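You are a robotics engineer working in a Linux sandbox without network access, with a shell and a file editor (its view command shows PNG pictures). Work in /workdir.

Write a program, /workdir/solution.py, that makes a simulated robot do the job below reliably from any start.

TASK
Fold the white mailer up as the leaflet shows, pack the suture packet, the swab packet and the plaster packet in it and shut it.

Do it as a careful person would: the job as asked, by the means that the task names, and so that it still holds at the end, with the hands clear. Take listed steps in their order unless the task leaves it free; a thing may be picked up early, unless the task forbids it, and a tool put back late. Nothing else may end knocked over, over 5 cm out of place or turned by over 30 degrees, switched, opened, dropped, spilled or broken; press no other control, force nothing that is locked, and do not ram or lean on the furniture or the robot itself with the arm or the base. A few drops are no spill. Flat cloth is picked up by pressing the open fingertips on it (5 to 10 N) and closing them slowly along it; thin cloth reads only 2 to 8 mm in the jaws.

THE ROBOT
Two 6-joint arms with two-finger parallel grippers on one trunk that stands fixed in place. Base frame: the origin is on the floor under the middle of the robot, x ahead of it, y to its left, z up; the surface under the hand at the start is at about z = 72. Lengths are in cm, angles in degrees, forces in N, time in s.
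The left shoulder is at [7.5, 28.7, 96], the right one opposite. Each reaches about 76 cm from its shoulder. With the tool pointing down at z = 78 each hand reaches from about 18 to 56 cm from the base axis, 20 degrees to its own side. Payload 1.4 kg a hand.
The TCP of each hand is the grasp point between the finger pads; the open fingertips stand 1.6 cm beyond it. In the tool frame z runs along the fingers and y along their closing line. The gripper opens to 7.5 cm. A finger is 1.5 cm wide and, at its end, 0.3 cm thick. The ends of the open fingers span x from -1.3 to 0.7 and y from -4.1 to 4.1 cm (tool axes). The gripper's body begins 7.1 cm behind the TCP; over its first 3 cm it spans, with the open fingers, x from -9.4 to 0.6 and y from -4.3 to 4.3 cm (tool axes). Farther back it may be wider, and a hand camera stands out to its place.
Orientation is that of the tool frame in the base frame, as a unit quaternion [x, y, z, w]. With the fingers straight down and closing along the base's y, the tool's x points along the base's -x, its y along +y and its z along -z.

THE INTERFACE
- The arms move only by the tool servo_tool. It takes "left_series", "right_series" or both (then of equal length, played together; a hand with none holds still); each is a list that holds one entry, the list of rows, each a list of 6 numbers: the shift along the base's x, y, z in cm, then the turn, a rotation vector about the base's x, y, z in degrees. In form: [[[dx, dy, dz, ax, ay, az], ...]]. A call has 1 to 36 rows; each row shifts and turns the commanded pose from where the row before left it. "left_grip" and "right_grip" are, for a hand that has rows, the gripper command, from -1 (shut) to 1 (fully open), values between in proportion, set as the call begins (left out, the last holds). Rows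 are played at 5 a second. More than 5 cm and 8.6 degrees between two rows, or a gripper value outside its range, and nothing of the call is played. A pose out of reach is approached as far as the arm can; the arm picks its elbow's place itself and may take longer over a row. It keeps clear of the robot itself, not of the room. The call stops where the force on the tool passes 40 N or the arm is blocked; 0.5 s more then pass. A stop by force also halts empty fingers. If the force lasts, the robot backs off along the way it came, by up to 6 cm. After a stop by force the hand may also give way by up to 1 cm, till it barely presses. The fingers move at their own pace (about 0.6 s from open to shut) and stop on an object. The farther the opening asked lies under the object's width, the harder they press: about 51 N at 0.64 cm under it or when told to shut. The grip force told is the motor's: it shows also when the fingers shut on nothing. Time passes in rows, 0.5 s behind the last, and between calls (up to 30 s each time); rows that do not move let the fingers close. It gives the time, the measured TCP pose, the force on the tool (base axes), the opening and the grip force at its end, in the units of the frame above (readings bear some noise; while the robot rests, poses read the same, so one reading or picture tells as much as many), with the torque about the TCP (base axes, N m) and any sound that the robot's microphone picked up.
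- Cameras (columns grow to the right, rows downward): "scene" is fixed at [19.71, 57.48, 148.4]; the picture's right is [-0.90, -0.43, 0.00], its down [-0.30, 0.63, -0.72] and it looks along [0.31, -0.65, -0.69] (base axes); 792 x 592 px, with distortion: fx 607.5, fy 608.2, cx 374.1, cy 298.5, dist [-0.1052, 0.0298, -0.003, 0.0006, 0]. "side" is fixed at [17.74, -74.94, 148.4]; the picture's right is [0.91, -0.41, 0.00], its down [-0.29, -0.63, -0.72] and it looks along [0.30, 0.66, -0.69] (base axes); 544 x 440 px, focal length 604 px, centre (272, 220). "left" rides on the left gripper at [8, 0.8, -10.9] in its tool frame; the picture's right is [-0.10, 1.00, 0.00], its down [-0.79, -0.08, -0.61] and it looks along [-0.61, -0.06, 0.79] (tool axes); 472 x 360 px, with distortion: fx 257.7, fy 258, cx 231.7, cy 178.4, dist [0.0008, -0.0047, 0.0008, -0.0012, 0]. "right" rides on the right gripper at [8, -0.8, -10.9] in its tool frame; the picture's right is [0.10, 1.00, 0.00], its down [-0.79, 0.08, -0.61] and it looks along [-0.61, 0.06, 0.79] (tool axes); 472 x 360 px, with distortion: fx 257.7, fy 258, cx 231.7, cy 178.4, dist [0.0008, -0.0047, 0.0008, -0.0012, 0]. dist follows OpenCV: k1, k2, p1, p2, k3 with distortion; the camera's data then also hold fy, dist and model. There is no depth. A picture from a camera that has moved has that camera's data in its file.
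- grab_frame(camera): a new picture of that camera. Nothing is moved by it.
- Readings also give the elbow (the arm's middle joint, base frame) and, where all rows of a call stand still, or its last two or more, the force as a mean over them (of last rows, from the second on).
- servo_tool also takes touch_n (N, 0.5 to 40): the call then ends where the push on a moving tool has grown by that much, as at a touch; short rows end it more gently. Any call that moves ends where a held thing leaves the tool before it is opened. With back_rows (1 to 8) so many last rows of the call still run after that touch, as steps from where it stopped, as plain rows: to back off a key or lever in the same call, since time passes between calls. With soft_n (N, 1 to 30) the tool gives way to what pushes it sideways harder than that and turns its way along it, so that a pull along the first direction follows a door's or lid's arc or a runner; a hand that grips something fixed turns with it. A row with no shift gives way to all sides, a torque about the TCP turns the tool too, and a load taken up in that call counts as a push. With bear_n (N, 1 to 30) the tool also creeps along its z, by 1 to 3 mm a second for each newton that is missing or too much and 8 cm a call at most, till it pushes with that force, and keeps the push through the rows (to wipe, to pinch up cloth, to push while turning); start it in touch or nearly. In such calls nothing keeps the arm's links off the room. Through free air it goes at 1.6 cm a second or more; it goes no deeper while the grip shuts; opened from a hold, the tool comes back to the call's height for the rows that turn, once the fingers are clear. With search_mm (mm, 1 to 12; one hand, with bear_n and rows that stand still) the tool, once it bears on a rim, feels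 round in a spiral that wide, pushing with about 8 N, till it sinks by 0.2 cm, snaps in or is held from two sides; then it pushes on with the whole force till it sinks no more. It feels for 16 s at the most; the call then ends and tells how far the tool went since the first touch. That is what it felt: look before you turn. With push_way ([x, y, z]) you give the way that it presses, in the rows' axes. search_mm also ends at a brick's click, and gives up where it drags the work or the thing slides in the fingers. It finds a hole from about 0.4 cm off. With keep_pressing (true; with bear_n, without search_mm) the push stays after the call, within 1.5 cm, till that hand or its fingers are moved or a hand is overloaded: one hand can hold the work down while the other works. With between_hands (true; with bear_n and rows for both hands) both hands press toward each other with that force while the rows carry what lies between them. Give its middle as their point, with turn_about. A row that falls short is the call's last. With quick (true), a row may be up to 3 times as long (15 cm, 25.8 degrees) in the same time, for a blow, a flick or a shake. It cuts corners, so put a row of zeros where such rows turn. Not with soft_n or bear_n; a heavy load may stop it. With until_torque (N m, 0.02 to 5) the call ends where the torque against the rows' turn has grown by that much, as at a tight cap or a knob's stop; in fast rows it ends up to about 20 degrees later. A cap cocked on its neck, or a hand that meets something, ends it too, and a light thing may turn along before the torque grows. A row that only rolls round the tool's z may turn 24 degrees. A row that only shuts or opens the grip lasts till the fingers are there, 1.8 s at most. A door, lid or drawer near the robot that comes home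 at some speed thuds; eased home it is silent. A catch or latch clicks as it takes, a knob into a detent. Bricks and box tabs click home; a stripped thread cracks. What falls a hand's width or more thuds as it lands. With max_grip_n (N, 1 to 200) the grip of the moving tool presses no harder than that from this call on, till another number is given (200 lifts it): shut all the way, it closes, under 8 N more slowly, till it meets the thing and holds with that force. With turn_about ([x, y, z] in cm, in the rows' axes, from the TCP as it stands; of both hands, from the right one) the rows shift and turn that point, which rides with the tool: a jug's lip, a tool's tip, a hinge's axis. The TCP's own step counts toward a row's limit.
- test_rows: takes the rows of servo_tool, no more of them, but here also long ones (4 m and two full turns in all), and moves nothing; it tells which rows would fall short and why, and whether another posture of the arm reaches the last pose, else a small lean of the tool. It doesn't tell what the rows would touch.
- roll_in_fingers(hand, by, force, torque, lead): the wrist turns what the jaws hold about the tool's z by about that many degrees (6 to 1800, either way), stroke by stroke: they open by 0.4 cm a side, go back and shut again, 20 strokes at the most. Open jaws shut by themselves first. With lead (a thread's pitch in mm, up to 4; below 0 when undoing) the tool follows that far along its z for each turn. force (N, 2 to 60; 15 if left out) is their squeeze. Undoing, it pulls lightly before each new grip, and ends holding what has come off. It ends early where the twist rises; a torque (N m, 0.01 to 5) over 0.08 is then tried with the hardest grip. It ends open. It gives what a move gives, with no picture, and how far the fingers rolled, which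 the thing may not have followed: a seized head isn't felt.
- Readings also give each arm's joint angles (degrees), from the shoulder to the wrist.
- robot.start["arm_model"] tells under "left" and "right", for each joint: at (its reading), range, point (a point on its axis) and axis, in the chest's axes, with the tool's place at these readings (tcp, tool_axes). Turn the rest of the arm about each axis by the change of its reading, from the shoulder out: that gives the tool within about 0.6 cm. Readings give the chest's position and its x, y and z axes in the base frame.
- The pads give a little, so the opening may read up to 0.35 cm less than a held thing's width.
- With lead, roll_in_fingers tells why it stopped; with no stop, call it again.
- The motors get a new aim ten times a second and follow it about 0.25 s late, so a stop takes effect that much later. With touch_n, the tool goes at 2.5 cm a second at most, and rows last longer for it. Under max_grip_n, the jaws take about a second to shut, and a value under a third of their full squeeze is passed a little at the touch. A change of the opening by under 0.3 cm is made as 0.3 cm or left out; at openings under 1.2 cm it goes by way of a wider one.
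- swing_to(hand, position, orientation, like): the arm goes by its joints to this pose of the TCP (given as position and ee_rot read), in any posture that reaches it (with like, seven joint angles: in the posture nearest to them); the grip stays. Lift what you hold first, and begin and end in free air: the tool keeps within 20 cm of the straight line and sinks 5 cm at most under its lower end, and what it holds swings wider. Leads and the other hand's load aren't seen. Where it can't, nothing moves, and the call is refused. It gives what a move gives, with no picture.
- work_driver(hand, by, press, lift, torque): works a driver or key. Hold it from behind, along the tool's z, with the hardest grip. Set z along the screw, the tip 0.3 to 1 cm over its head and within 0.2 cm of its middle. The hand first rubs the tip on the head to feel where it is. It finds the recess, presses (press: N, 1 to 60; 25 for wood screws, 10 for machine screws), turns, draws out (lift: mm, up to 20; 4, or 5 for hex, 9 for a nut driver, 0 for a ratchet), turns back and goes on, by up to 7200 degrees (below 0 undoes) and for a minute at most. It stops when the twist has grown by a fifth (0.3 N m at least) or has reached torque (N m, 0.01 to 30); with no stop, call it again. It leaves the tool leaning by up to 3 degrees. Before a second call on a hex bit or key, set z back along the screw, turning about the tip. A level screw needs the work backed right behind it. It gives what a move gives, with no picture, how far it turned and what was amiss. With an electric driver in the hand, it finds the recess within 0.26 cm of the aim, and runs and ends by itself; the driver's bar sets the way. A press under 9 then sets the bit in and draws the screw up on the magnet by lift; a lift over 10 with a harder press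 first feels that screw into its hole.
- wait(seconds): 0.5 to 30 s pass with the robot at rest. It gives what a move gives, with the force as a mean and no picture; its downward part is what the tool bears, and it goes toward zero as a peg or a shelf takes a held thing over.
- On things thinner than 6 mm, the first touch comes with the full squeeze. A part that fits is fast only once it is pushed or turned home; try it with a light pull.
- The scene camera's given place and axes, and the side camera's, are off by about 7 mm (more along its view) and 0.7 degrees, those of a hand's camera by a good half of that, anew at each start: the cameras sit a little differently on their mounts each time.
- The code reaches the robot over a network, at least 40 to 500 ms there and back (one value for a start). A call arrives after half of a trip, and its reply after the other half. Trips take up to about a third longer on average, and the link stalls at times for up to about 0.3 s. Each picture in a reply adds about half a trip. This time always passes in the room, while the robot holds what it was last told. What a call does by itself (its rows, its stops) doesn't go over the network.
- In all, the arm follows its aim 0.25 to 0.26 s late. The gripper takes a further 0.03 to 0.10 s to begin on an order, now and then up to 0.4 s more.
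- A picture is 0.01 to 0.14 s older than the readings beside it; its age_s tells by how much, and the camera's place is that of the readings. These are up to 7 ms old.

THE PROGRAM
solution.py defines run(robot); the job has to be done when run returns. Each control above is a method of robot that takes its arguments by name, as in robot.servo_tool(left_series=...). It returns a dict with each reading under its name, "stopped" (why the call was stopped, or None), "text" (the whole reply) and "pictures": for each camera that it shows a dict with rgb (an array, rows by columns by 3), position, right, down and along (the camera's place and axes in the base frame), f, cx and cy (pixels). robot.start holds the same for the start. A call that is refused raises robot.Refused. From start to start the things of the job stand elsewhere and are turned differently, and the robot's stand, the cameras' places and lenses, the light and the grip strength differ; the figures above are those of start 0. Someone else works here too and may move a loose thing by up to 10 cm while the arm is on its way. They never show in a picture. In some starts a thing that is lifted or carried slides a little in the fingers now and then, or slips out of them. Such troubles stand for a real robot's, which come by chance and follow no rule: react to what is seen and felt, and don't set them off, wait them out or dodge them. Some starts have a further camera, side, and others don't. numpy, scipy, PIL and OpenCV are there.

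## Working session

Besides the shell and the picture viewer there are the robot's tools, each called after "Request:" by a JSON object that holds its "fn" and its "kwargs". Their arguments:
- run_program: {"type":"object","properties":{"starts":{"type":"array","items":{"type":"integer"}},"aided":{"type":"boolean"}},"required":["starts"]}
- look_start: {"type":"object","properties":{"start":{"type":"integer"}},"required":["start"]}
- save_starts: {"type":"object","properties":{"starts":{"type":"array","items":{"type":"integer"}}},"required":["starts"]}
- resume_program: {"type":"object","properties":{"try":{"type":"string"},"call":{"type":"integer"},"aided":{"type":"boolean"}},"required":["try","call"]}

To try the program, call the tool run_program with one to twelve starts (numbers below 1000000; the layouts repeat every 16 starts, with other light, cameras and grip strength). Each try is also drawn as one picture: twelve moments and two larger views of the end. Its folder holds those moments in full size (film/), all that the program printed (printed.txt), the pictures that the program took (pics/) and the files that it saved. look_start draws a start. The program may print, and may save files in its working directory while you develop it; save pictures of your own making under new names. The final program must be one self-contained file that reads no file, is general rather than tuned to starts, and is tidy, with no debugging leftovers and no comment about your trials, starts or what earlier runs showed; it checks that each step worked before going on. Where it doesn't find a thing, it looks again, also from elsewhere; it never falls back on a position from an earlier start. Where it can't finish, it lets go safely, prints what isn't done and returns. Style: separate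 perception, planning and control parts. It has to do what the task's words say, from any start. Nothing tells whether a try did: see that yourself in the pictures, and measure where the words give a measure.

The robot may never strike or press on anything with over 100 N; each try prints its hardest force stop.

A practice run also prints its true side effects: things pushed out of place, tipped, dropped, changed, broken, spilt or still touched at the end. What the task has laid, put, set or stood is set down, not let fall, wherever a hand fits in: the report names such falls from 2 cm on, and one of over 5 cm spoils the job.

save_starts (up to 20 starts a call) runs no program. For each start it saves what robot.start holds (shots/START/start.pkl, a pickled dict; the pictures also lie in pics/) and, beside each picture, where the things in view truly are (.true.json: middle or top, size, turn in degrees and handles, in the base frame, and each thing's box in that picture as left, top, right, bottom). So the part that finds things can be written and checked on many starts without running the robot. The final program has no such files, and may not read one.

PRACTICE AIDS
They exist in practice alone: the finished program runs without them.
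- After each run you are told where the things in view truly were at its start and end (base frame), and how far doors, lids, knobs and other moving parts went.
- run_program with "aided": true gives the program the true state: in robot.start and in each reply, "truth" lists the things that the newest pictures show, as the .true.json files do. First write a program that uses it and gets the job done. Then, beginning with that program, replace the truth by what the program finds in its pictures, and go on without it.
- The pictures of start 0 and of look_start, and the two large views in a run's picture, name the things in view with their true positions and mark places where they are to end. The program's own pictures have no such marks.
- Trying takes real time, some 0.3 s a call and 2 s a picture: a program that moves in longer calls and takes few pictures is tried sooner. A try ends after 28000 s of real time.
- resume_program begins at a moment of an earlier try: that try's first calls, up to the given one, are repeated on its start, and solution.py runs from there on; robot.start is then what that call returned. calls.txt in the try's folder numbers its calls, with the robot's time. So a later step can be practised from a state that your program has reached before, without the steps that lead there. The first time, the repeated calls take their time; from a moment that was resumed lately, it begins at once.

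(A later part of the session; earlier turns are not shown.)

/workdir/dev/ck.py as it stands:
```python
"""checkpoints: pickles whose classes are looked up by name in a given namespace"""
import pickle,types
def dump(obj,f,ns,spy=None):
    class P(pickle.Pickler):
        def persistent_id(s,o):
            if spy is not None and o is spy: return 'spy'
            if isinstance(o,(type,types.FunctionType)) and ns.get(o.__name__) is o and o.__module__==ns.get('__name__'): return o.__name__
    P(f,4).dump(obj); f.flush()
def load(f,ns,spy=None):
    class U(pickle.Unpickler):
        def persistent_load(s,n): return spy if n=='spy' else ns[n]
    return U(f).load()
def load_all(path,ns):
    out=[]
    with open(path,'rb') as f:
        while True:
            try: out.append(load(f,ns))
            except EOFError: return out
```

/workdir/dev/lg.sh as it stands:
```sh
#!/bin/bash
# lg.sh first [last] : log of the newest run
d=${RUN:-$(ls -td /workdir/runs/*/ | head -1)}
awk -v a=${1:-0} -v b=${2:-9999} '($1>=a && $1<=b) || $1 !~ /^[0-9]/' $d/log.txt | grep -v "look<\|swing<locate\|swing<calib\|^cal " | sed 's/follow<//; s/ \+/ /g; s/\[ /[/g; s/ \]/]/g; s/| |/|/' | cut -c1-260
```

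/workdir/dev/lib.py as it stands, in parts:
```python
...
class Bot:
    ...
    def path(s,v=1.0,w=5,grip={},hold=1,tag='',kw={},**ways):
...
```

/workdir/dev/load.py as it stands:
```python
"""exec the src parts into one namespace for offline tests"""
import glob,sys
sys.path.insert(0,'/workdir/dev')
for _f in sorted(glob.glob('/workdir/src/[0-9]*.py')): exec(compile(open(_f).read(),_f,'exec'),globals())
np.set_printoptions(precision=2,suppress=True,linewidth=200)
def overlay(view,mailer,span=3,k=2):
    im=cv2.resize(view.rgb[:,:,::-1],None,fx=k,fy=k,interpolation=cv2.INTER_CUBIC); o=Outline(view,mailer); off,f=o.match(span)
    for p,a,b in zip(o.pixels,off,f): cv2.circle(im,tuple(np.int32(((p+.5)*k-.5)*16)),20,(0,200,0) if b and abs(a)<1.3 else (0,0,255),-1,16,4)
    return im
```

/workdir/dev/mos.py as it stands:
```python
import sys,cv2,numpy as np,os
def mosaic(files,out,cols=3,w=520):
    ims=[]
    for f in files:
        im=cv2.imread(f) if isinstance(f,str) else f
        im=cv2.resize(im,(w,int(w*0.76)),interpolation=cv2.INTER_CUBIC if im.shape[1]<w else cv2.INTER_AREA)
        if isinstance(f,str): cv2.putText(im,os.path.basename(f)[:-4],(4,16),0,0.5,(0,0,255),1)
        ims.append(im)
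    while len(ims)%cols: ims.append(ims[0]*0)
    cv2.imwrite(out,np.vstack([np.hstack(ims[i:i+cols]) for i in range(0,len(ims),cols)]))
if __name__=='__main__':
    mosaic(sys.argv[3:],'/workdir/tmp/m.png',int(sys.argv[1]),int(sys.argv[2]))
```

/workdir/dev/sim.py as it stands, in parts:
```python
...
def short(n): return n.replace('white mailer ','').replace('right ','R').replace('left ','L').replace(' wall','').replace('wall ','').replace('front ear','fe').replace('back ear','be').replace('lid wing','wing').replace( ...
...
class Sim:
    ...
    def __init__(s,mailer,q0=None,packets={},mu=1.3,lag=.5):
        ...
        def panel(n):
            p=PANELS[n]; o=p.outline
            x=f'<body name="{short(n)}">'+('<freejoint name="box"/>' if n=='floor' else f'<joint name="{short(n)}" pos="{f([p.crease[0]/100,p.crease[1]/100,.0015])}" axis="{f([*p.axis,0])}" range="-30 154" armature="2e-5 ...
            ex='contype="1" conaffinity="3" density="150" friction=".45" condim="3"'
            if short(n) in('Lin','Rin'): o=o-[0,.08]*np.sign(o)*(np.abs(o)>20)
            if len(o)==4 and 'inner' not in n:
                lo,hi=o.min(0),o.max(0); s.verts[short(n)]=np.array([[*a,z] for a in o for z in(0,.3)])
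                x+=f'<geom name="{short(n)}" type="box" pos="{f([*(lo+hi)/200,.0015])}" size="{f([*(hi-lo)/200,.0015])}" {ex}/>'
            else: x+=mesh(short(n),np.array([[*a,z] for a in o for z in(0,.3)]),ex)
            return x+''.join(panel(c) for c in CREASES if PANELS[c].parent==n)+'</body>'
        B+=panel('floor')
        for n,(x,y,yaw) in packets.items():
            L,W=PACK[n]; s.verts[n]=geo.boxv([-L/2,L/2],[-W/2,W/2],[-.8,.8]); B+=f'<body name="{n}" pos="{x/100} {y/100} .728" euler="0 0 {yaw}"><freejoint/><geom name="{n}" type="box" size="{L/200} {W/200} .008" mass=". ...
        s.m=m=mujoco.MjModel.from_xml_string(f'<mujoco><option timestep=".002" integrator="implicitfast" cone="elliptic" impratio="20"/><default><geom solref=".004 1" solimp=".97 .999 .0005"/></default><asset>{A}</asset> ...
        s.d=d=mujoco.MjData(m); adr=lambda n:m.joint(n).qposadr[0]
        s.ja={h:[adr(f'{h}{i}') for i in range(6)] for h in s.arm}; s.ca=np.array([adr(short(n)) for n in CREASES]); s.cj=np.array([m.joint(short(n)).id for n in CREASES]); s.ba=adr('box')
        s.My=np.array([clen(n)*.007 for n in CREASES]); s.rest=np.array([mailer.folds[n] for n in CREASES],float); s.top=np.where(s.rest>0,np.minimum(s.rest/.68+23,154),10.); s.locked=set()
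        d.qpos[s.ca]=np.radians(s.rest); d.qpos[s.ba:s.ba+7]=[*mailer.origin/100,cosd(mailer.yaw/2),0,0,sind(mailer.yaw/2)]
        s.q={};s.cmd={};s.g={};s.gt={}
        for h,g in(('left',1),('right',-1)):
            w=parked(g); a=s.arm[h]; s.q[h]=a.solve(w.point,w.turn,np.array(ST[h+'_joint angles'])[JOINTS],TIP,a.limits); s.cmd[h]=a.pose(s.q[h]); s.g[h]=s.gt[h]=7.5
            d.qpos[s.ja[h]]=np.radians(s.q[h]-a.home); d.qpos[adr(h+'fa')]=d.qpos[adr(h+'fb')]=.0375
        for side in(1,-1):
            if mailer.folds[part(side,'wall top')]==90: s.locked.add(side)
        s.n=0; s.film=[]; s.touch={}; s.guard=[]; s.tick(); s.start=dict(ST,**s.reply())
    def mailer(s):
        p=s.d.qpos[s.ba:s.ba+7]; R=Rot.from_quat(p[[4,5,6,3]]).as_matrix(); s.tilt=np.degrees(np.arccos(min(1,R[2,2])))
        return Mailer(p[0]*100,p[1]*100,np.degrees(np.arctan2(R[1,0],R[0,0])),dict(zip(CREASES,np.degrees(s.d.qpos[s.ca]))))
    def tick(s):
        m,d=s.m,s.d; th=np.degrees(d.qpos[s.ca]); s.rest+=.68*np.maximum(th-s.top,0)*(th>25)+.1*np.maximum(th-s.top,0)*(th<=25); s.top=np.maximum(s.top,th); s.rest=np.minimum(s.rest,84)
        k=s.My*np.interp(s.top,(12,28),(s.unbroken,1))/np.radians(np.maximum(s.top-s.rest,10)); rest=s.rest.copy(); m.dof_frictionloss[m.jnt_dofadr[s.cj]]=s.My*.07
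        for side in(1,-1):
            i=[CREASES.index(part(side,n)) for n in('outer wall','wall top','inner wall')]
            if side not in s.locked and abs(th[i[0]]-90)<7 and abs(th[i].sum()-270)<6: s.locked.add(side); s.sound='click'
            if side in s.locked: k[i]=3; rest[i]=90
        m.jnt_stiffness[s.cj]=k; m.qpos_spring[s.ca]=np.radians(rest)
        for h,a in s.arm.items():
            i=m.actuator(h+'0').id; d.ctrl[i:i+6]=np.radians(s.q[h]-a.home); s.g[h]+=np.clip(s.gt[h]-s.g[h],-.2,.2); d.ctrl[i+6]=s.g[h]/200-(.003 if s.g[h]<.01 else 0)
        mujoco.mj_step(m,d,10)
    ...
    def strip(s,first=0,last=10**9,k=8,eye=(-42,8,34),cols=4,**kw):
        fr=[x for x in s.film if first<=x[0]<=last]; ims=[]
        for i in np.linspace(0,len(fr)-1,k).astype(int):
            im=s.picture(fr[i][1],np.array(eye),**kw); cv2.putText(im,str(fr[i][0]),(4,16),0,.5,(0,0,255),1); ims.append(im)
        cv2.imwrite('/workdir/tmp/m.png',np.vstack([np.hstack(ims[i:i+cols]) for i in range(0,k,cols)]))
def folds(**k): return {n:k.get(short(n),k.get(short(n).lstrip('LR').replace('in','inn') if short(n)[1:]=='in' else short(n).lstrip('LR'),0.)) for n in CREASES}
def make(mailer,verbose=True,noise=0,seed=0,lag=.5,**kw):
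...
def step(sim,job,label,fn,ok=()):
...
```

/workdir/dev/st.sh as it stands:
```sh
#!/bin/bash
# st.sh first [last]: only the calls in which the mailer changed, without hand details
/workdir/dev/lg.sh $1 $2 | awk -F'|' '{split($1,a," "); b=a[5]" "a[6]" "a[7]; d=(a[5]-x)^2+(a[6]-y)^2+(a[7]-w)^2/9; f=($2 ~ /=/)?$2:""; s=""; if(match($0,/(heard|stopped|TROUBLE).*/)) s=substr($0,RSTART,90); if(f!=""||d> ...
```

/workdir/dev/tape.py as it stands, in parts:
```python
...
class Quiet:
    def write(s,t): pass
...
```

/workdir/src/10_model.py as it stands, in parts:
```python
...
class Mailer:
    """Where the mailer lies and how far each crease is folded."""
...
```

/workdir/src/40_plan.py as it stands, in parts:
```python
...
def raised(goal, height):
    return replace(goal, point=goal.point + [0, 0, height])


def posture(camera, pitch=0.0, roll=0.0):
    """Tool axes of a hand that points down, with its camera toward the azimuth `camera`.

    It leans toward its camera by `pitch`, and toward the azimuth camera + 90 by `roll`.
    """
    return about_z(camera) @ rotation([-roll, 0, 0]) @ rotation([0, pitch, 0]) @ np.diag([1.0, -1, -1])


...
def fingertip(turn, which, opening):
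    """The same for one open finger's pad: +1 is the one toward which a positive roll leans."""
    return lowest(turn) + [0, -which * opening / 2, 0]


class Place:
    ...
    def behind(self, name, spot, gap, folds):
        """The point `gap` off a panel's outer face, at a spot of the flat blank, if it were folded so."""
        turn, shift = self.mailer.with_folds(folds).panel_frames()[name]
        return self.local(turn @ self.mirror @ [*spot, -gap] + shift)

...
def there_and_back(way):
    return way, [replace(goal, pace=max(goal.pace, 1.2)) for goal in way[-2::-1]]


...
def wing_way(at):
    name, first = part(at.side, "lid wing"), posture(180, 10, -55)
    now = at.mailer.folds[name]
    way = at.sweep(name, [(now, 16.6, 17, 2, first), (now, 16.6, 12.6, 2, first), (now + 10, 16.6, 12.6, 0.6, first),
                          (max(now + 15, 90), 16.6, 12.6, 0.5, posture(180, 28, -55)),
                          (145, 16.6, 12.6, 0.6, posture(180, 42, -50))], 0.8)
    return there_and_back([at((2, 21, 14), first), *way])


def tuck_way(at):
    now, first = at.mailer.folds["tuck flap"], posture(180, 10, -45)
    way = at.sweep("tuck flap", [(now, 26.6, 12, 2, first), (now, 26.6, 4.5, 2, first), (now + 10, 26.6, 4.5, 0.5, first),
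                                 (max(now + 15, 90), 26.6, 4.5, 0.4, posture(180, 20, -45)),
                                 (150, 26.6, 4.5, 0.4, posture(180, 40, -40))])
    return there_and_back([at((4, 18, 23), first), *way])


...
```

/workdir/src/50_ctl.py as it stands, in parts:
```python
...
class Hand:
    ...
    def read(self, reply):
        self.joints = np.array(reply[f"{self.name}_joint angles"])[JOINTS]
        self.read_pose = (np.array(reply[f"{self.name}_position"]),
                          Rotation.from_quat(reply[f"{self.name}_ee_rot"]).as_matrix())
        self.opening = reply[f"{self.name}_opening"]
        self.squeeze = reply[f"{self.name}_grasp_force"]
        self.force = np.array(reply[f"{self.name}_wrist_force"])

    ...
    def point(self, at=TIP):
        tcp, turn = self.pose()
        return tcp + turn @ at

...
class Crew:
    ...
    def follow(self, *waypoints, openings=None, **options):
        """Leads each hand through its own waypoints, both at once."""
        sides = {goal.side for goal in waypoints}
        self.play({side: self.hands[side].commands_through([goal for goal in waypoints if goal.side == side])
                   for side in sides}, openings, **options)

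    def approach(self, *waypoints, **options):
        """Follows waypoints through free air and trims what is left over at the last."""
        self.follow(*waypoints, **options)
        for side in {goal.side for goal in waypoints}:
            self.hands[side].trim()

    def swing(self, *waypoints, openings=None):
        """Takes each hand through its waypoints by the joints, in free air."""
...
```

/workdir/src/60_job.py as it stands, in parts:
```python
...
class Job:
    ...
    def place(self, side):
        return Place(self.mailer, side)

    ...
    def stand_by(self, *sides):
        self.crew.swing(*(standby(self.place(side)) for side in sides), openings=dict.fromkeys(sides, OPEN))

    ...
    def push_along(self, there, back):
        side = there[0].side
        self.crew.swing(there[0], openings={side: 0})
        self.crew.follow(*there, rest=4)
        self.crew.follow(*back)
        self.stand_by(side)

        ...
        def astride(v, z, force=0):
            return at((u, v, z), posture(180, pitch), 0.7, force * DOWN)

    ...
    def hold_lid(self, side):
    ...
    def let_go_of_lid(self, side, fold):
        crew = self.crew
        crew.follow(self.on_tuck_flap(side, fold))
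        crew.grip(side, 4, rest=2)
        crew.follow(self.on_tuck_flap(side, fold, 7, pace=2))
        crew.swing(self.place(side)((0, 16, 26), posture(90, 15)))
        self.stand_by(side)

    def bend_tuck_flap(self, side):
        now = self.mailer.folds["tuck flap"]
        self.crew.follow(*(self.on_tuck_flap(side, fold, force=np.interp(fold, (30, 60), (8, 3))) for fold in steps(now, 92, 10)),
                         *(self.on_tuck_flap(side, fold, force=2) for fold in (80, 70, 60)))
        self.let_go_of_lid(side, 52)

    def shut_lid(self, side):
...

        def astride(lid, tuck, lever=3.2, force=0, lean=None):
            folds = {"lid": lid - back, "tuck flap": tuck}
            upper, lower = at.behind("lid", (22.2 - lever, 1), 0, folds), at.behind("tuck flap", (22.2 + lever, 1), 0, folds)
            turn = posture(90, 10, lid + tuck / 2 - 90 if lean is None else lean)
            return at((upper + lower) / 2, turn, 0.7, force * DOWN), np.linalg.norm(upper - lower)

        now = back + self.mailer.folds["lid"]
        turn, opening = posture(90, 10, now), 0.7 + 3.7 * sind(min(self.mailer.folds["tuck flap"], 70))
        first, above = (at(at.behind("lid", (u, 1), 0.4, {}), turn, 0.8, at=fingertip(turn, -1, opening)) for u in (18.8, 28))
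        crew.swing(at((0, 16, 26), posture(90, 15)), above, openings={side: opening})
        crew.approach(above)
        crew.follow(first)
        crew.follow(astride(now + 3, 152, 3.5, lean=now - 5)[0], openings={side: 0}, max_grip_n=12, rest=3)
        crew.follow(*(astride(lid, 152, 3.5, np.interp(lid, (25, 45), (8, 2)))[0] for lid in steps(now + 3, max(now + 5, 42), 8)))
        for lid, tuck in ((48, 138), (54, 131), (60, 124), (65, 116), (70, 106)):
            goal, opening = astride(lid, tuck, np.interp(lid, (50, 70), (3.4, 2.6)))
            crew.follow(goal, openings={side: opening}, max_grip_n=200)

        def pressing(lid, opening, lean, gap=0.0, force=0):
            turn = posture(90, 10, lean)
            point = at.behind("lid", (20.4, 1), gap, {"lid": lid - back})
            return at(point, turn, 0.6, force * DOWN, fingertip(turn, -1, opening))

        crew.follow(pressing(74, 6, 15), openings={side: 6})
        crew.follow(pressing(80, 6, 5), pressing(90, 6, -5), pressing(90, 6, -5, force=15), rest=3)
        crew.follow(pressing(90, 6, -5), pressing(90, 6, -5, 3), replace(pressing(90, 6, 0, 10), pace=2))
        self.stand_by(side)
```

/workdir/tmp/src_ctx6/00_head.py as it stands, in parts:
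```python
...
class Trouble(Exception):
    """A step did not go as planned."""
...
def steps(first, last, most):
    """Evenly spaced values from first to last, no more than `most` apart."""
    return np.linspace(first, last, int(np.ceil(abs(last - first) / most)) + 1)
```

```bash
cd /workdir; dev/st.sh 200 | fold -w 4000; dev/lg.sh 340 | cut -c1-200
```

```text
200 unpin [41.5 -0.2 0] front=74 back=61 Lfe=76 Lbe=74 Lin=14 Rfe=80 Rbe=81 Rin=13; 205 [ ]; 206 swing [41.5 -0.2 0]; 209 hold_upright front=76 back=58; 210 back=62; 211 back=76 Lbe=76; 212 back=86 Lfe=80 Lbe=80; 215 front=83; 218 front=86; 223 lift_side_wall Rout=4 Rtop=3 Rin=25; 224 Rout=10 Rtop=6 Rin=31; 225 Rfe=87 Rbe=87 Rout=69 Rtop=3 Rin=21; 226 Rfe=80 Rout=35; 220 True [ ]; 228 swing [41.8 -0.5 1]; 230 [ ]; 231 swing [41.8 -0.5 1]; 232 side_wall Rfe=86 Rout=63; 233 Rout=68; 234 Rout=74; 235 Rfe=90 Rbe=90 Rout=90 Rtop=37 Rin=52; 236 Rtop=52 Rin=54; 237 Rtop=73; 238 Rout=88 Rtop=89 Rin=56; 239 Rtop=98 Rin=60; 240 Rout=90 Rtop=86 Rin=77; 241 Rtop=70 Rin=110; 243 Rtop=82 Rin=99 heard:click, click; 252 let_go_of_ears Lfe=77 Lbe=74; 258 [ ]; 259 swing [41.8 -0.6 0] back=90; 262 [ ]; 263 swing [41.8 -0.6 0]; 265 lift_side_wall Lout=2 Ltop=3 Lin=25; 266 Lout=10 Ltop=6 Lin=31; 267 back=87 Lfe=86 Lout=61 Lin=28; 268 Lfe=80 Lout=31 Ltop=3 Lin=23; 269 Lin=20; 262 True [ ]; 270 swing [41.8 -0.6 0] Lbe=78; 272 [ ]; 273 swing [41.8 -0.6 0]; 274 side_wall Lfe=86 Lout=61 Lin=24; 275 Lout=66; 276 Lout=72; 277 Lfe=90 Lbe=90 Lout=90 Ltop=37 Lin=52; 278 Ltop=50 Lin=55; 279 Ltop=72; 280 Ltop=87; 281 Ltop=97 Lin=58; 282 Ltop=88 Lin=75; 283 Ltop=72 Lin=108; 285 front=89 Ltop=83 Lin=98 heard:click, click; 290 back=89; 297 [ ]; 298 swing [41.8 -0.5 0]; 299 True [ ]; 305 swing [41.8 -0.5 0]; 312 [ ]; 313 swing [41.8 -0.5 0]; 314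 True [ ]; 320 swing [41.8 -0.5 0]; 327 [ ]; 328 swing [41.8 -0.5 0]; 329 True [ ]; 335 swing [41.8 -0.5 0]; 342 [ ]; 343 swing [41.8 -0.5 0]; 346 [ ]; 347 swing [41.8 -0.5 0]; 353 push_along Lwing=75; 354 Lwing=131; 355 tuck=2 Lwing=70; 360 [ ]; 361 let_go_of_lid [41.8 -0.5 1]; 369 [ ]; 370 swing [41.8 -0.5 1]; 376 push_along Rwing=74; 377 Rwing=133; 378 Rwing=71; 383 [ ]; 384 bend_tuck_flap [42.1 -0.6 1] lid=5 tuck=84; 385 tuck=55; 386 let_go_of_lid lid=2 tuck=48; 387 grip tuck=43; 394 [ ]; 395 swing [42.4 -0.6 0]; 397 shut_lid lid=8 tuck=126; 398 lid=3 tuck=172; 399 lid=19 Ltop=90 Lin=91 Rtop=90; 400 tuck=145; 401 [41.5 -0.7 1] tuck=152; 403 [40.6 -1.0 2] tuck=157; 405 [35.2 -1.1 0] lid=11 tuck=101; 406 lid=19 tuck=108; 407 [33.3 -0.5 0] lid=4 tuck=91; 408 swing Rin=91; 412 [ ]; 
340 t856 swing<stand_by box 41.8 -0.5 0 | l [-3.1 20.9 17.8] F[5 0 2] op7.5
342 MARK 
342 {'name': 'swab packet', 'centre': [43.3, -0.2, 76.3], 'size': [7.0, 5.4, 1.6], 'yaw': 89.0, 'tilt': 0, 'foot_top_z': [75.5, 77.1]}
343 t858 swing<stand_by box 41.8 -0.5 0 | l [-3.1 21. 17.9] F[4 0 1] op7.5 | r [-2.7 21.1 18.] F[1 0 0] op7.5
346 MARK 
347 t864 swing<hold_lid box 41.8 -0.5 0 | r [5.5 2.1 25.3] F[2 -2 0] op5.1
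348 t866 approach box 41.8 -0.5 0 | r [5.7 2. 25.2] F[1 0 -1] op5.1
349 t868 hold_lid box 41.8 -0.5 0 | r [5.8 1.9 18.3] F[0 -1 -2] op5.1
350 t871 grip<hold_lid box 41.9 -0.5 0 | r [5.7 1.9 18.2] F[0 -1 -4] op0.2 g52
351 t873 hold_lid box 41.9 -0.5 0 | r [5.8 1.9 18.2] F[3 -4 -9] op0.2 g52
352 t878 swing<push_along box 41.9 -0.5 0 | l [2.2 21. 13.9] F[4 2 0] op0.0
353 t885 push_along box 41.8 -0.5 1 | Lwing=75 | l [1.8 9.9 11.5] F[-3 -2 1] op0.0
354 t888 push_along box 41.8 -0.5 1 | Lwing=131 | l [2. 5.4 10.6] F[2 -2 -2] op0.0
355 t895 push_along box 41.8 -0.5 1 | tuck=2 Lwing=70 | l [2.4 20.9 14.] F[-3 -1 1] op0.0
356 t896 push_along box 41.8 -0.5 1 | l [2.3 20.9 13.9] F[-4 0 1] op0.0
357 t901 swing<stand_by box 41.8 -0.5 1 | l [-2.7 21.1 18.1] F[-5 0 0] op7.5
358 t902 swing<stand_by box 41.8 -0.5 1 | l [-2.7 21.1 18.1] F[-2 0 1] op7.5
360 MARK 
361 t904 let_go_of_lid box 41.8 -0.5 1 | r [5.7 2. 18.1] F[-1 1 -4] op0.2 g52
362 t906 grip<let_go_of_lid box 41.8 -0.5 1 | r [5.8 2. 18.2] F[0 1 0] op4.0
363 t908 let_go_of_lid box 41.8 -0.5 1 | r [5.7 2.1 23.9] F[0 0 2] op4.0
364 t911 swing<let_go_of_lid box 41.8 -0.5 1 | r [0.9 15.8 25.5] F[-5 1 -1] op4.0
365 t914 swing<stand_by box 41.8 -0.5 1 | r [-3.2 21. 17.7] F[-4 1 0] op7.5
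366 t915 swing<stand_by box 41.8 -0.5 1 | l [-2.8 21. 18.] F[-4 -1 0] op7.5 | r [-3.2 21. 17.7] F[-4 0 -2] op7.5
369 MARK 
370 t921 swing<hold_lid box 41.8 -0.5 1 | l [5.4 2. 24.6] F[5 -3 2] op5.1
371 t922 approach box 41.8 -0.5 1 | l [5.5 2. 24.9] F[-1 1 -2] op5.1
372 t925 hold_lid box 41.8 -0.5 1 | l [5.5 2. 17.8] F[1 0 -1] op5.1
373 t928 grip<hold_lid box 41.9 -0.5 1 | l [5.4 1.9 17.4] F[5 -4 0] op0.2 g52
374 t929 hold_lid box 41.9 -0.5 1 | l [5.4 1.9 17.4] F[2 -2 -8] op0.2 g52
375 t934 swing<push_along box 41.9 -0.5 1 | r [1.9 21.1 13.7] F[5 2 -1] op0.0
376 t941 push_along box 41.9 -0.5 0 | Rwing=74 | r [0.6 9.9 10.6] F[-2 -2 3] op0.0
377 t944 push_along box 41.9 -0.5 1 | Rwing=133 | r [1.9 5.4 10.7] F[-1 -1 -3] op0.0
378 t951 push_along box 41.9 -0.5 1 | Rwing=71 | r [2. 21.1 13.8] F[-4 -1 1] op0.0
379 t952 push_along box 41.9 -0.5 1 | r [1.8 21.1 13.8] F[-5 -1 2] op0.0
380 t957 swing<stand_by box 41.9 -0.5 1 | r [-3.1 21.1 18.] F[-4 0 0] op7.5
381 t958 swing<stand_by box 41.9 -0.5 1 | r [-3.2 21.1 18.] F[-3 0 -1] op7.5
383 MARK 
384 t966 bend_tuck_flap box 42.1 -0.6 1 | lid=5 tuck=84 | l [4. 1.9 16.6] F[2 -2 -5] op0.2 g52
385 t969 bend_tuck_flap box 42.5 -0.7 0 | tuck=55 | l [4. 2.2 17.1] F[0 1 1] op0.2 g52
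386 t971 let_go_of_lid box 42.5 -0.6 0 | lid=2 tuck=48 | l [4.1 2.1 17.2] F[0 0 2] op0.2 g51
387 t972 grip<let_go_of_lid box 42.4 -0.6 0 | tuck=43 | l [4.3 2.1 17.3] F[0 0 3] op4.0
388 t974 let_go_of_lid box 42.4 -0.6 0 | l [-1. 1.8 22.1] F[-3 2 0] op4.0
389 t978 swing<let_go_of_lid box 42.4 -0.6 0 | l [-0.7 16.2 25.7] F[5 0 3] op4.0
390 t981 swing<stand_by box 42.4 -0.6 0 | l [-3.8 20.9 17.9] F[-4 1 -1] op7.5
391 t982 swing<stand_by box 42.4 -0.6 0 | l [-3.8 20.9 17.8] F[-4 1 0] op7.5 | r [-3.5 21.1 17.9] F[2 0 2] op7.5
394 MARK 
395 t988 swing<shut_lid box 42.4 -0.6 0 | l [3.8 0.6 22.9] F[0 0 -2] op3.2
396 t990 approach box 42.4 -0.6 0 | l [5.6 1. 23.1] F[4 -3 1] op3.2
397 t993 shut_lid box 42.4 -0.6 0 | lid=8 tuck=126 | l [5.2 0.9 15.2] F[3 -2 -7] op3.2
398 t996 shut_lid box 42.4 -0.6 0 | lid=3 tuck=172 | l [4.4 0.4 15.2] F[3 -3 -4] op0.4 g29
399 t1001 shut_lid box 42.4 -0.6 0 | lid=19 Ltop=90 Lin=91 Rtop=90 | l [1.9 0.4 14.3] F[-1 1 -11] op0.9 g14
400 t1002 shut_lid box 42.2 -0.6 1 | tuck=145 | l [1.4 0.5 13.6] F[-3 0 -6] op2.7 g3
401 t1004 shut_lid box 41.5 -0.7 1 | tuck=152 | l [1.8 0.3 13.2] F[-4 1 -5] op2.8 g4
402 t1006 shut_lid box 41.5 -0.7 1 | l [1.7 0.3 13.1] F[-5 1 -5] op3.1 g5
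403 t1008 shut_lid box 40.6 -1.0 2 | tuck=157 | l [1.9 0.2 12.9] F[-3 0 -6] op3.1 g5
404 t1009 shut_lid box 40.5 -1.0 3 | l [2. 0.2 12.8] F[-2 -2 -10] op3.2 g5
405 t1012 shut_lid box 35.2 -1.1 0 | lid=11 tuck=101 | l [4.7 1.3 9.1] F[3 -2 -1] op6.0
406 t1016 shut_lid box 35.6 -1.1 0 T22 | lid=19 tuck=108 | l [7. 1.2 8.6] F[-3 -1 -21] op6.0 g2
407 t1020 shut_lid box 33.3 -0.5 0 T4 | lid=4 tuck=91 | l [5.7 1. 16.1] F[0 0 2] op5.9
408 t1023 swing<stand_by box 33.1 -0.4 -1 | Rin=91 | l [6.1 20.9 17.7] F[-4 0 -2] op7.5
409 t1024 swing<stand_by box 33.1 -0.4 -1 | l [6. 20.9 17.6] F[-3 1 0] op7.5 | r [6.5 21. 18.1] F[3 0 2] op7.5
412 MARK 
```

```bash
cd /workdir && ls runs/044_start3/pics | tail -12; python3 - <<'E'
import sys; sys.path.insert(0,'/workdir/dev')
from sim import *
import ck
V=ck.load_all('runs/044_start3/views.pkl',globals())
for n,c,v,T,M,P in V[-12:]: print(n,c,{short(k):round(x,1) for k,x in T.folds.items() if short(k) in('lid','tuck','Lwing','Rwing','back')})
ims=[cv2.imdecode(v.rgb,1)[:,:,::-1] for n,c,v,T,M,P in V[-3:]]
ims[2]=ims[2][200:420,280:570]
from mos import mosaic
mosaic([np.ascontiguousarray(i) for i in ims],'tmp/m.png',3,520)
E
```

```text
442_left.json
442_left.png
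443_right.json
443_right.png
444_scene.json
444_scene.png
460_left.json
460_left.png
461_right.json
461_right.png
462_scene.json
462_scene.png
360 scene {'back': 89.6, 'lid': -0.3, 'tuck': 2.2, 'Lwing': 69.7, 'Rwing': 0.0}
367 1 {'back': 89.6, 'lid': -0.2, 'tuck': 1.4, 'Lwing': 69.7, 'Rwing': 0.0}
368 -1 {'back': 89.6, 'lid': -0.2, 'tuck': 1.4, 'Lwing': 69.7, 'Rwing': 0.0}
369 scene {'back': 89.6, 'lid': -0.2, 'tuck': 1.4, 'Lwing': 69.7, 'Rwing': 0.0}
382 -1 {'back': 89.8, 'lid': -0.7, 'tuck': 1.5, 'Lwing': 69.7, 'Rwing': 70.8}
383 scene {'back': 89.8, 'lid': -0.7, 'tuck': 1.5, 'Lwing': 69.7, 'Rwing': 70.8}
392 1 {'back': 90.1, 'lid': 1.3, 'tuck': 43.3, 'Lwing': 69.7, 'Rwing': 70.8}
393 -1 {'back': 90.1, 'lid': 1.3, 'tuck': 43.3, 'Lwing': 69.7, 'Rwing': 70.8}
394 scene {'back': 90.1, 'lid': 1.3, 'tuck': 43.3, 'Lwing': 69.7, 'Rwing': 70.8}
410 1 {'back': 90.4, 'lid': 4.5, 'tuck': 91.4, 'Lwing': 69.1, 'Rwing': 69.8}
411 -1 {'back': 90.4, 'lid': 4.5, 'tuck': 91.4, 'Lwing': 69.1, 'Rwing': 69.8}
412 scene {'back': 90.4, 'lid': 4.5, 'tuck': 91.4, 'Lwing': 69.1, 'Rwing': 69.8}
```

View /workdir/tmp/m.png

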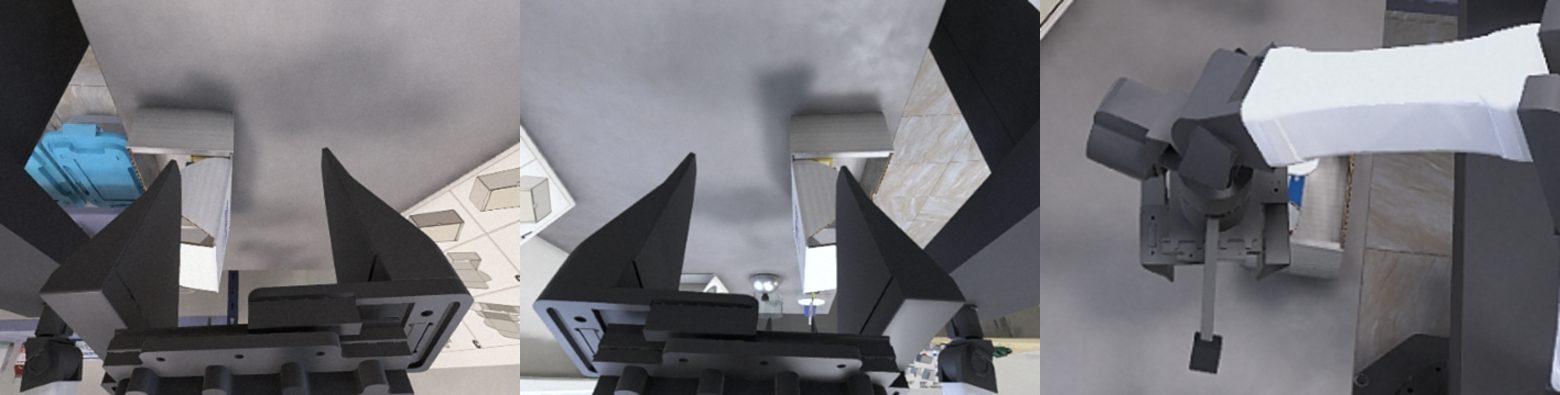

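```bash
cd /workdir
python3 - <<'E'
s=open('dev/sim.py').read()
s=s.replace('range="-30 154"','range="-30 176"').replace("s.rest+=.68*np.maximum(th-s.top,0)*(th>25)+.1*np.maximum(th-s.top,0)*(th<=25)","s.rest+=np.maximum(th-s.top,0)*np.where(th>60,.55,np.where(th>25,.8,.15))").replace("; s.rest=np.minimum(s.rest,84)","").replace("np.minimum(s.rest/.68+23,154)","np.maximum(s.rest/.53,s.rest/.8+23)")
open('dev/sim.py','w').write(s)
s=open('src/40_plan.py').read()
s=s.replace('''                          (145, 16.6, 12.6, 0.6, posture(180, 42, -50))], 0.8)
    return there_and_back([at((2, 21, 14), first), *way])''','''                          (145, 16.6, 12.6, 0.5, posture(180, 42, -48)), (178, 16.6, 12.4, 0.2, posture(180, 45, -45))], 0.8)
    there, back = there_and_back([at((2, 21, 14), first), *way])
    return [*there, replace(there[-1], push=at.axes @ [4, 0, 0])], back''')
a=s.index("def tuck_way"); s=s[:a].rstrip()+'\n'
open('src/40_plan.py','w').write(s)
s=open('src/60_job.py').read()
a=s.index("        crew.follow(first)\n        crew.follow(astride(now + 3"); b=s.index("        for lid, tuck in ((48")
s=s[:a]+'''        crew.follow(first)
        crew.follow(astride(now, 178, 2.5)[0], openings={side: 0}, max_grip_n=12, rest=3)
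        crew.follow(astride(now, 165, 3.4)[0], openings={side: 2}, max_grip_n=12)
        crew.follow(astride(now, 178, 3.4)[0], openings={side: 0}, max_grip_n=20, rest=3)
        way = [astride(lid, 178, 3.4, np.interp(lid, (25, 45), (8, 2)))[0] for lid in steps(now, max(now + 5, 44), 8)]
        crew.follow(*way)
        if np.linalg.norm(crew.hands[side].point() - way[-1].point) > 1.6:
            raise Trouble("the lid does not come down")
'''+s[b:]
s=s.replace("((48, 138), (54, 131)","((47, 155), (50, 140), (55, 131)")
open('src/60_job.py','w').write(s)
E
cat > tmp/s3.py <<'E'
import sys; sys.path.insert(0,'/workdir/dev')
from sim import *
sim,job=make(Mailer(41,0,0,folds(front=88,back=88,fe=90,be=90,inn=90,top=90,out=90)),verbose=False,noise=.15,seed=int(sys.argv[1]),mu=1.)
for side in(1,-1):
    step(sim,job,'hold',lambda:job.hold_lid(-side))
    step(sim,job,'wing',lambda:job.push_along(*wing_way(job.place(side))))
    if side>0: step(sim,job,'letgo',lambda:job.let_go_of_lid(-side,0))
step(sim,job,'tuck',lambda:job.bend_tuck_flap(1)); n=sim.n; sim.all=True; sim.watch=('lid','tuck'); sim.every=4
step(sim,job,'shut',lambda:job.shut_lid(1))
sim.strip(n+4,n+15,k=8,eye=(-8,48,14),at=(0,0,10))
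E
time python3 tmp/s3.py 0 | cut -c1-230
```

```text
hold [1-5] t12 box 40.9 -0.0 0 | r>tuck:13@5
wing [6-11] t38 box 40.7 -0.6 1 back=86(85..91) Lwing=100(-0..178) | r>tuck:21@8 l>Lwing:8@7
letgo [12-16] t46 box 40.8 -0.8 1 | r>tuck:18@12
hold [17-21] t57 box 40.9 -0.8 1 | l>tuck:15@21
wing [22-27] t84 box 40.5 -0.4 -0 back=85(85..91) Rwing=99(-0..178) | l>tuck:18@23 r>Rwing:9@23
tuck [28-34] t102 box 40.5 -0.4 -1 tuck=48(2..89) | l>tuck:18@28
     37 40.5 -0.9 T0 lid=0 tuck=58 l.fb0>tuck:1.4
     37 40.5 -0.9 T0 lid=1 tuck=94 l.fa0>tuck:5.2 l.fb0>tuck:2.9
     37 40.5 -0.9 T3 lid=1 tuck=100 l.fa0>tuck:6.7 l.fb0>tuck:3.5
     38 40.5 -0.9 T6 lid=1 tuck=101 l.fa0>tuck:4.5 l.fb0>tuck:3.1
     38 40.5 -0.9 T6 lid=1 tuck=101 l.fa0>tuck:4.4 l.fb0>tuck:2.3
     39 40.6 -0.9 T9 lid=1 tuck=103 l.fa0>tuck:9.9
     40 40.5 -0.9 T8 lid=1 tuck=105 l.fa0>tuck:4.0 l.fb0>tuck:4.0
     41 40.5 -0.9 T8 lid=1 tuck=110 l.fa0>tuck:5.7 l.fb0>tuck:3.8
     41 40.6 -0.9 T11 lid=2 tuck=117 l.fa0>tuck:7.0 l.fb0>tuck:6.1
     41 40.5 -0.9 T3 lid=1 tuck=144 l.fa0>tuck:8.5
  TROUBLE the lid does not come down
shut [35-41] t120 box 40.5 -0.4 -1 T8 tuck=83(48..144) | l>tuck:10@41 Lbe>Ltop:2@41 Rbe>Rtop:2@41 Lwing>tuck:1@41 Rwing>tuck:1@41
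real	0m25.425s
user	0m25.416s
sys	0m0.172s
```

```bash
cd /workdir && python3 - <<'E'
s=open('src/60_job.py').read()
a=s.index("        turn, opening = posture(90, 10, now)"); b=s.index("        way = [astride(lid, 178")
s=s[:a]+'''        turn, bent = posture(90, 10, now), self.mailer.folds["tuck flap"]
        over = [at(at.behind("tuck flap", (25.6, 1), 0, {"tuck flap": fold}), turn, 0.6, at=fingertip(turn, 1, 4.6))
                for fold in steps(bent, 140, 12)]
        crew.swing(at((0, 16, 26), posture(90, 15)), raised(over[0], 5), openings={side: 4.6})
        crew.approach(raised(over[0], 2))
        crew.follow(*over)
        crew.follow(astride(now, 160, 3.2, lean=now)[0], openings={side: 2.2}, max_grip_n=12)
        crew.follow(astride(now, 178, 3.4)[0], openings={side: 0}, max_grip_n=20, rest=3)
'''+s[b:]
open('src/60_job.py','w').write(s)
E
cat > tmp/s3.py <<'E'
import sys; sys.path.insert(0,'/workdir/dev')
from sim import *
sim,job=make(Mailer(41,0,0,folds(front=88,back=88,fe=90,be=90,inn=90,top=90,out=90,wing=92,tuck=44)),verbose=False,noise=.15,seed=int(sys.argv[1]),mu=1.)
job.stand_by(1,-1); n=sim.n; sim.watch=('lid','tuck'); sim.every=4
step(sim,job,'shut',lambda:job.shut_lid(1))
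sim.strip(n+4,n+15,k=8,eye=(-8,48,14),at=(0,0,10))
E
time python3 tmp/s3.py 0 | cut -c1-230
```

```text
     4 41.0 -0.0 T0 lid=0 tuck=51 l.fb0>tuck:1.3
     4 41.0 -0.0 T0 lid=1 tuck=63 l.fb0>tuck:2.5
     4 41.0 -0.0 T0 lid=1 tuck=80 l.fb0>tuck:3.7
     4 41.0 -0.0 T0 lid=1 tuck=99 l.fb0>tuck:4.1
     4 41.0 -0.0 T0 lid=1 tuck=117 l.fb0>tuck:4.1
     5 41.0 -0.3 T0 lid=1 tuck=133 l.fa0>lid:2.2 l.fa1>lid:2.5 l.fb0>tuck:4.9
     6 41.2 -0.1 T0 lid=1 tuck=179 l.fa0>lid:9.5 l.fa1>lid:7.2 l.fa0>tuck:1.6 l.fa1>tuck:1.7 l.fb0>lid:7.7 l.fb1>lid:1.9 l.fb0>tuck:10.9 l.fb1>tuck:0.5
     7 41.2 -0.1 T0 lid=1 tuck=179 l.fa0>lid:9.6 l.fa1>lid:7.5 l.fa0>tuck:1.7 l.fa1>tuck:1.7 l.fb0>lid:8.1 l.fb1>lid:3.2 l.fb0>tuck:10.8 l.fb1>tuck:0.6
     7 41.2 -0.1 T0 lid=6 tuck=179 l.fa0>lid:11.3 l.fa1>lid:7.8 l.fa0>tuck:3.1 l.fa1>tuck:1.6 l.fb0>lid:7.8 l.fb0>tuck:13.8 l.fb1>tuck:0.1
     7 41.2 -0.1 T0 lid=16 tuck=179 l.fa0>lid:12.4 l.fa1>lid:8.7 l.fa0>tuck:1.3 l.fa1>tuck:1.3 l.fb0>lid:5.7 l.fb1>lid:4.1 l.fb0>tuck:10.6 l.fb1>tuck:0.7
     7 41.5 -0.1 T18 lid=60 tuck=172 l.fa0>lid:25.1 l.fb0>lid:6.0 l.fb1>lid:6.0 l.fb0>tuck:6.1 l.fb1>tuck:3.1
     7 41.4 -0.1 T14 lid=64 tuck=173 l.fa0>lid:22.0 l.fb0>lid:6.0 l.fb1>lid:6.4 l.fb0>tuck:7.3 l.fb1>tuck:2.7
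     7 41.3 -0.0 T12 lid=63 tuck=179 l.fa0>lid:20.1 l.fa1>lid:0.7 l.fa0>tuck:0.4 l.fa1>tuck:0.2 l.fb0>lid:4.5 l.fb1>lid:2.9 l.fb0>tuck:9.9 l.fb1>tuck:1.5
     8 43.6 -3.0 T0 lid=51 tuck=127 l.fa0>lid:3.3 l.fb0>tuck:2.5
     9 43.6 -3.0 T0 lid=55 tuck=106 l.fa0>lid:1.1
     10 43.6 -3.0 T0 lid=58 tuck=103 l.fa0>lid:1.6
     11 43.6 -3.1 T1 lid=59 tuck=99 l.fa0>lid:2.3 l.fb0>tuck:0.6
     12 43.6 -3.1 T1 lid=59 tuck=99 l.fa0>lid:3.7
     13 43.6 -3.1 T2 lid=59 tuck=99 l.fa0>lid:4.7
     14 43.6 -3.1 T1 lid=59 tuck=99 l.fa0>lid:3.2
     14 43.6 -3.0 T3 lid=59 tuck=99 l.fa0>lid:4.8
     14 43.6 -3.0 T4 lid=59 tuck=98 l.fa0>lid:5.8
     15 43.6 -3.0 T1 lid=59 tuck=98 l.fa0>lid:7.4
     15 43.5 -3.0 T0 lid=60 tuck=97 l.fa0>lid:11.7
     15 43.5 -3.0 T0 lid=67 tuck=90 l.fa0>lid:22.0
     15 43.5 -3.0 T0 lid=68 tuck=89 l.fa0>lid:26.1
     16 43.5 -3.0 T0 lid=68 tuck=89 l.fa0>lid:12.8
     16 43.5 -3.0 T2 lid=59 tuck=98 l.fa0>lid:7.2
     16 43.2 -2.9 T18 lid=51 tuck=98 l.fa0>lid:0.5
shut [2-17] t41 box 43.5 -0.0 -3 T12 back=89(84..91) lid=37(0..68) tuck=98(44..179) | l>tuck:14@7 l>lid:27@7
real	0m8.017s
user	0m8.039s
sys	0m0.145s
```

```bash
cd /workdir && sed -i 's/astride(now, 178, 3.4)\[0\], openings={side: 0}, max_grip_n=20/astride(now, 178, 3.4)[0], openings={side: 0}, max_grip_n=40/; s/np.interp(lid, (25, 45), (8, 2))/np.interp(lid, (25, 45), (3, 1))/' src/60_job.py && for s in 0 1; do python3 tmp/s3.py $s | cut -c1-130 | tail -n +7; done
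```

```text
     6 41.2 -0.1 T0 lid=1 tuck=179 l.fa0>lid:23.7 l.fa1>lid:9.0 l.fa0>tuck:2.0 l.fa1>tuck:2.0 l.fb0>lid:14.7 l.fb1>lid:9.7 l.fb0>t
     7 41.2 -0.1 T0 lid=2 tuck=179 l.fa0>lid:13.7 l.fa1>lid:13.2 l.fa0>tuck:5.9 l.fa1>tuck:3.0 l.fb0>lid:16.1 l.fb1>lid:8.4 l.fb0>
     7 41.2 -0.1 T0 lid=8 tuck=180 l.fa0>lid:17.1 l.fa1>lid:12.9 l.fa0>tuck:4.0 l.fa1>tuck:2.0 l.fb0>lid:10.4 l.fb1>lid:10.0 l.fb0
     7 41.2 -0.1 T0 lid=18 tuck=180 l.fa0>lid:17.4 l.fa1>lid:12.8 l.fa0>tuck:4.0 l.fa1>tuck:2.0 l.fb0>lid:11.2 l.fb1>lid:10.2 l.fb
     7 41.4 0.8 T10 lid=47 tuck=179 l.fa0>lid:19.8 l.fa1>lid:7.0 l.fa0>tuck:6.3 l.fa1>tuck:3.2 l.fb0>lid:10.9 l.fb1>lid:7.8 l.fb0>
     7 41.5 0.9 T10 lid=57 tuck=179 l.fa0>lid:17.0 l.fa1>lid:13.0 l.fa0>tuck:3.0 l.fa1>tuck:3.0 l.fb0>lid:10.3 l.fb1>lid:10.3 l.fb
     8 43.6 -0.1 T0 lid=48 tuck=130 l.fa0>lid:3.6 l.fb0>tuck:2.3
     8 43.7 -0.1 T0 lid=50 tuck=124 l.fa0>lid:3.2 l.fb0>tuck:2.3
     9 43.7 -0.1 T0 lid=55 tuck=105 l.fa0>lid:1.5 l.fb0>tuck:0.1
     10 43.7 -0.1 T1 lid=58 tuck=103 l.fa0>lid:1.4
     11 43.7 -0.1 T1 lid=59 tuck=99 l.fa0>lid:2.4
     12 43.7 -0.1 T1 lid=59 tuck=99 l.fa0>lid:3.6
     13 43.7 -0.1 T2 lid=59 tuck=99 l.fa0>lid:4.6
     14 43.7 -0.1 T2 lid=59 tuck=99 l.fa0>lid:3.4
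     14 43.7 -0.1 T4 lid=59 tuck=99 l.fa0>lid:5.2
     15 43.7 -0.1 T4 lid=59 tuck=98 l.fa0>lid:6.1
     15 43.7 -0.1 T0 lid=59 tuck=98 l.fa0>lid:7.8
     15 43.7 -0.1 T0 lid=60 tuck=97 l.fa0>lid:12.7
     15 43.7 -0.1 T0 lid=67 tuck=90 l.fa0>lid:26.5
     15 43.7 -0.1 T0 lid=68 tuck=89 l.fa0>lid:25.9
     16 43.7 -0.1 T0 lid=67 tuck=90 l.fa0>lid:10.6
     16 43.6 -0.1 T4 lid=59 tuck=98 l.fa0>lid:6.1
shut [2-17] t41 box 43.7 0.0 -0 T9 back=89(84..91) lid=38(0..68) tuck=98(44..180) | l>tuck:13@7 l>lid:26@15
     5 41.0 0.1 T0 lid=1 tuck=134 l.fa0>lid:2.0 l.fa1>lid:2.8 l.fb0>tuck:4.9
     6 41.0 0.2 T0 lid=0 tuck=180 l.fa0>lid:16.0 l.fa1>lid:13.3 l.fa0>tuck:3.0 l.fa1>tuck:3.0 l.fb0>lid:14.1 l.fb1>lid:6.9 l.fb0>t
     7 41.0 0.2 T0 lid=2 tuck=180 l.fa0>lid:21.9 l.fa1>lid:8.5 l.fa0>tuck:3.5 l.fa1>tuck:1.9 l.fb0>lid:13.7 l.fb1>lid:8.5 l.fb0>tu
     7 41.0 0.2 T0 lid=9 tuck=180 l.fa0>lid:17.0 l.fa1>lid:13.5 l.fa0>tuck:3.8 l.fa1>tuck:2.1 l.fb0>lid:16.6 l.fb1>lid:7.8 l.fb0>t
     7 41.0 0.2 T0 lid=18 tuck=180 l.fa0>lid:17.3 l.fa1>lid:13.5 l.fa0>tuck:3.7 l.fa1>tuck:2.1 l.fb0>lid:16.9 l.fb1>lid:7.7 l.fb0>
     7 41.2 1.0 T7 lid=44 tuck=180 l.fa0>lid:18.3 l.fa1>lid:7.9 l.fa0>tuck:6.4 l.fa1>tuck:3.6 l.fb0>lid:10.8 l.fb1>lid:8.4 l.fb0>t
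     7 41.2 1.0 T8 lid=55 tuck=180 l.fa0>lid:17.5 l.fa1>lid:13.0 l.fa0>tuck:2.9 l.fa1>tuck:2.9 l.fb0>lid:9.2 l.fb1>lid:9.2 l.fb0>t
     8 43.1 -0.1 T0 lid=47 tuck=135 l.fa0>lid:3.2 l.fb0>tuck:2.4
     8 43.1 -0.0 T0 lid=49 tuck=130 l.fa0>lid:3.8 l.fb0>tuck:2.7
     9 43.2 -0.1 T0 lid=54 tuck=110 l.fa0>lid:1.9 l.fb0>tuck:0.6
     10 43.2 -0.1 T0 lid=57 tuck=104 l.fa0>lid:1.3 l.fb0>tuck:0.1
     11 43.2 -0.0 T1 lid=58 tuck=102 l.fa0>lid:2.0 l.fb0>tuck:1.6
     12 43.1 0.0 T1 lid=59 tuck=101 l.fa0>lid:2.5 l.fb0>tuck:3.9
     13 43.1 0.0 T1 lid=59 tuck=99 l.fa0>lid:4.0 l.fb0>tuck:1.3
     14 43.1 0.0 T1 lid=59 tuck=99 l.fa0>lid:3.2
     14 43.1 0.0 T3 lid=59 tuck=99 l.fa0>lid:5.0
     15 43.1 0.0 T3 lid=59 tuck=99 l.fa0>lid:6.0
     15 43.1 0.0 T0 lid=59 tuck=99 l.fa0>lid:7.9
     15 43.1 0.0 T0 lid=61 tuck=97 l.fa0>lid:12.6
     15 43.1 0.0 T0 lid=67 tuck=90 l.fa0>lid:26.5
     15 43.1 0.0 T0 lid=68 tuck=90 l.fa0>lid:25.9
     16 43.1 0.0 T0 lid=67 tuck=90 l.fa0>lid:10.6
     16 43.1 0.0 T4 lid=59 tuck=99 l.fa0>lid:5.9
shut [2-17] t41 box 43.1 0.0 0 T7 back=89(84..91) lid=37(0..68) tuck=99(44..180) | l>tuck:12@7 l>lid:27@15
```

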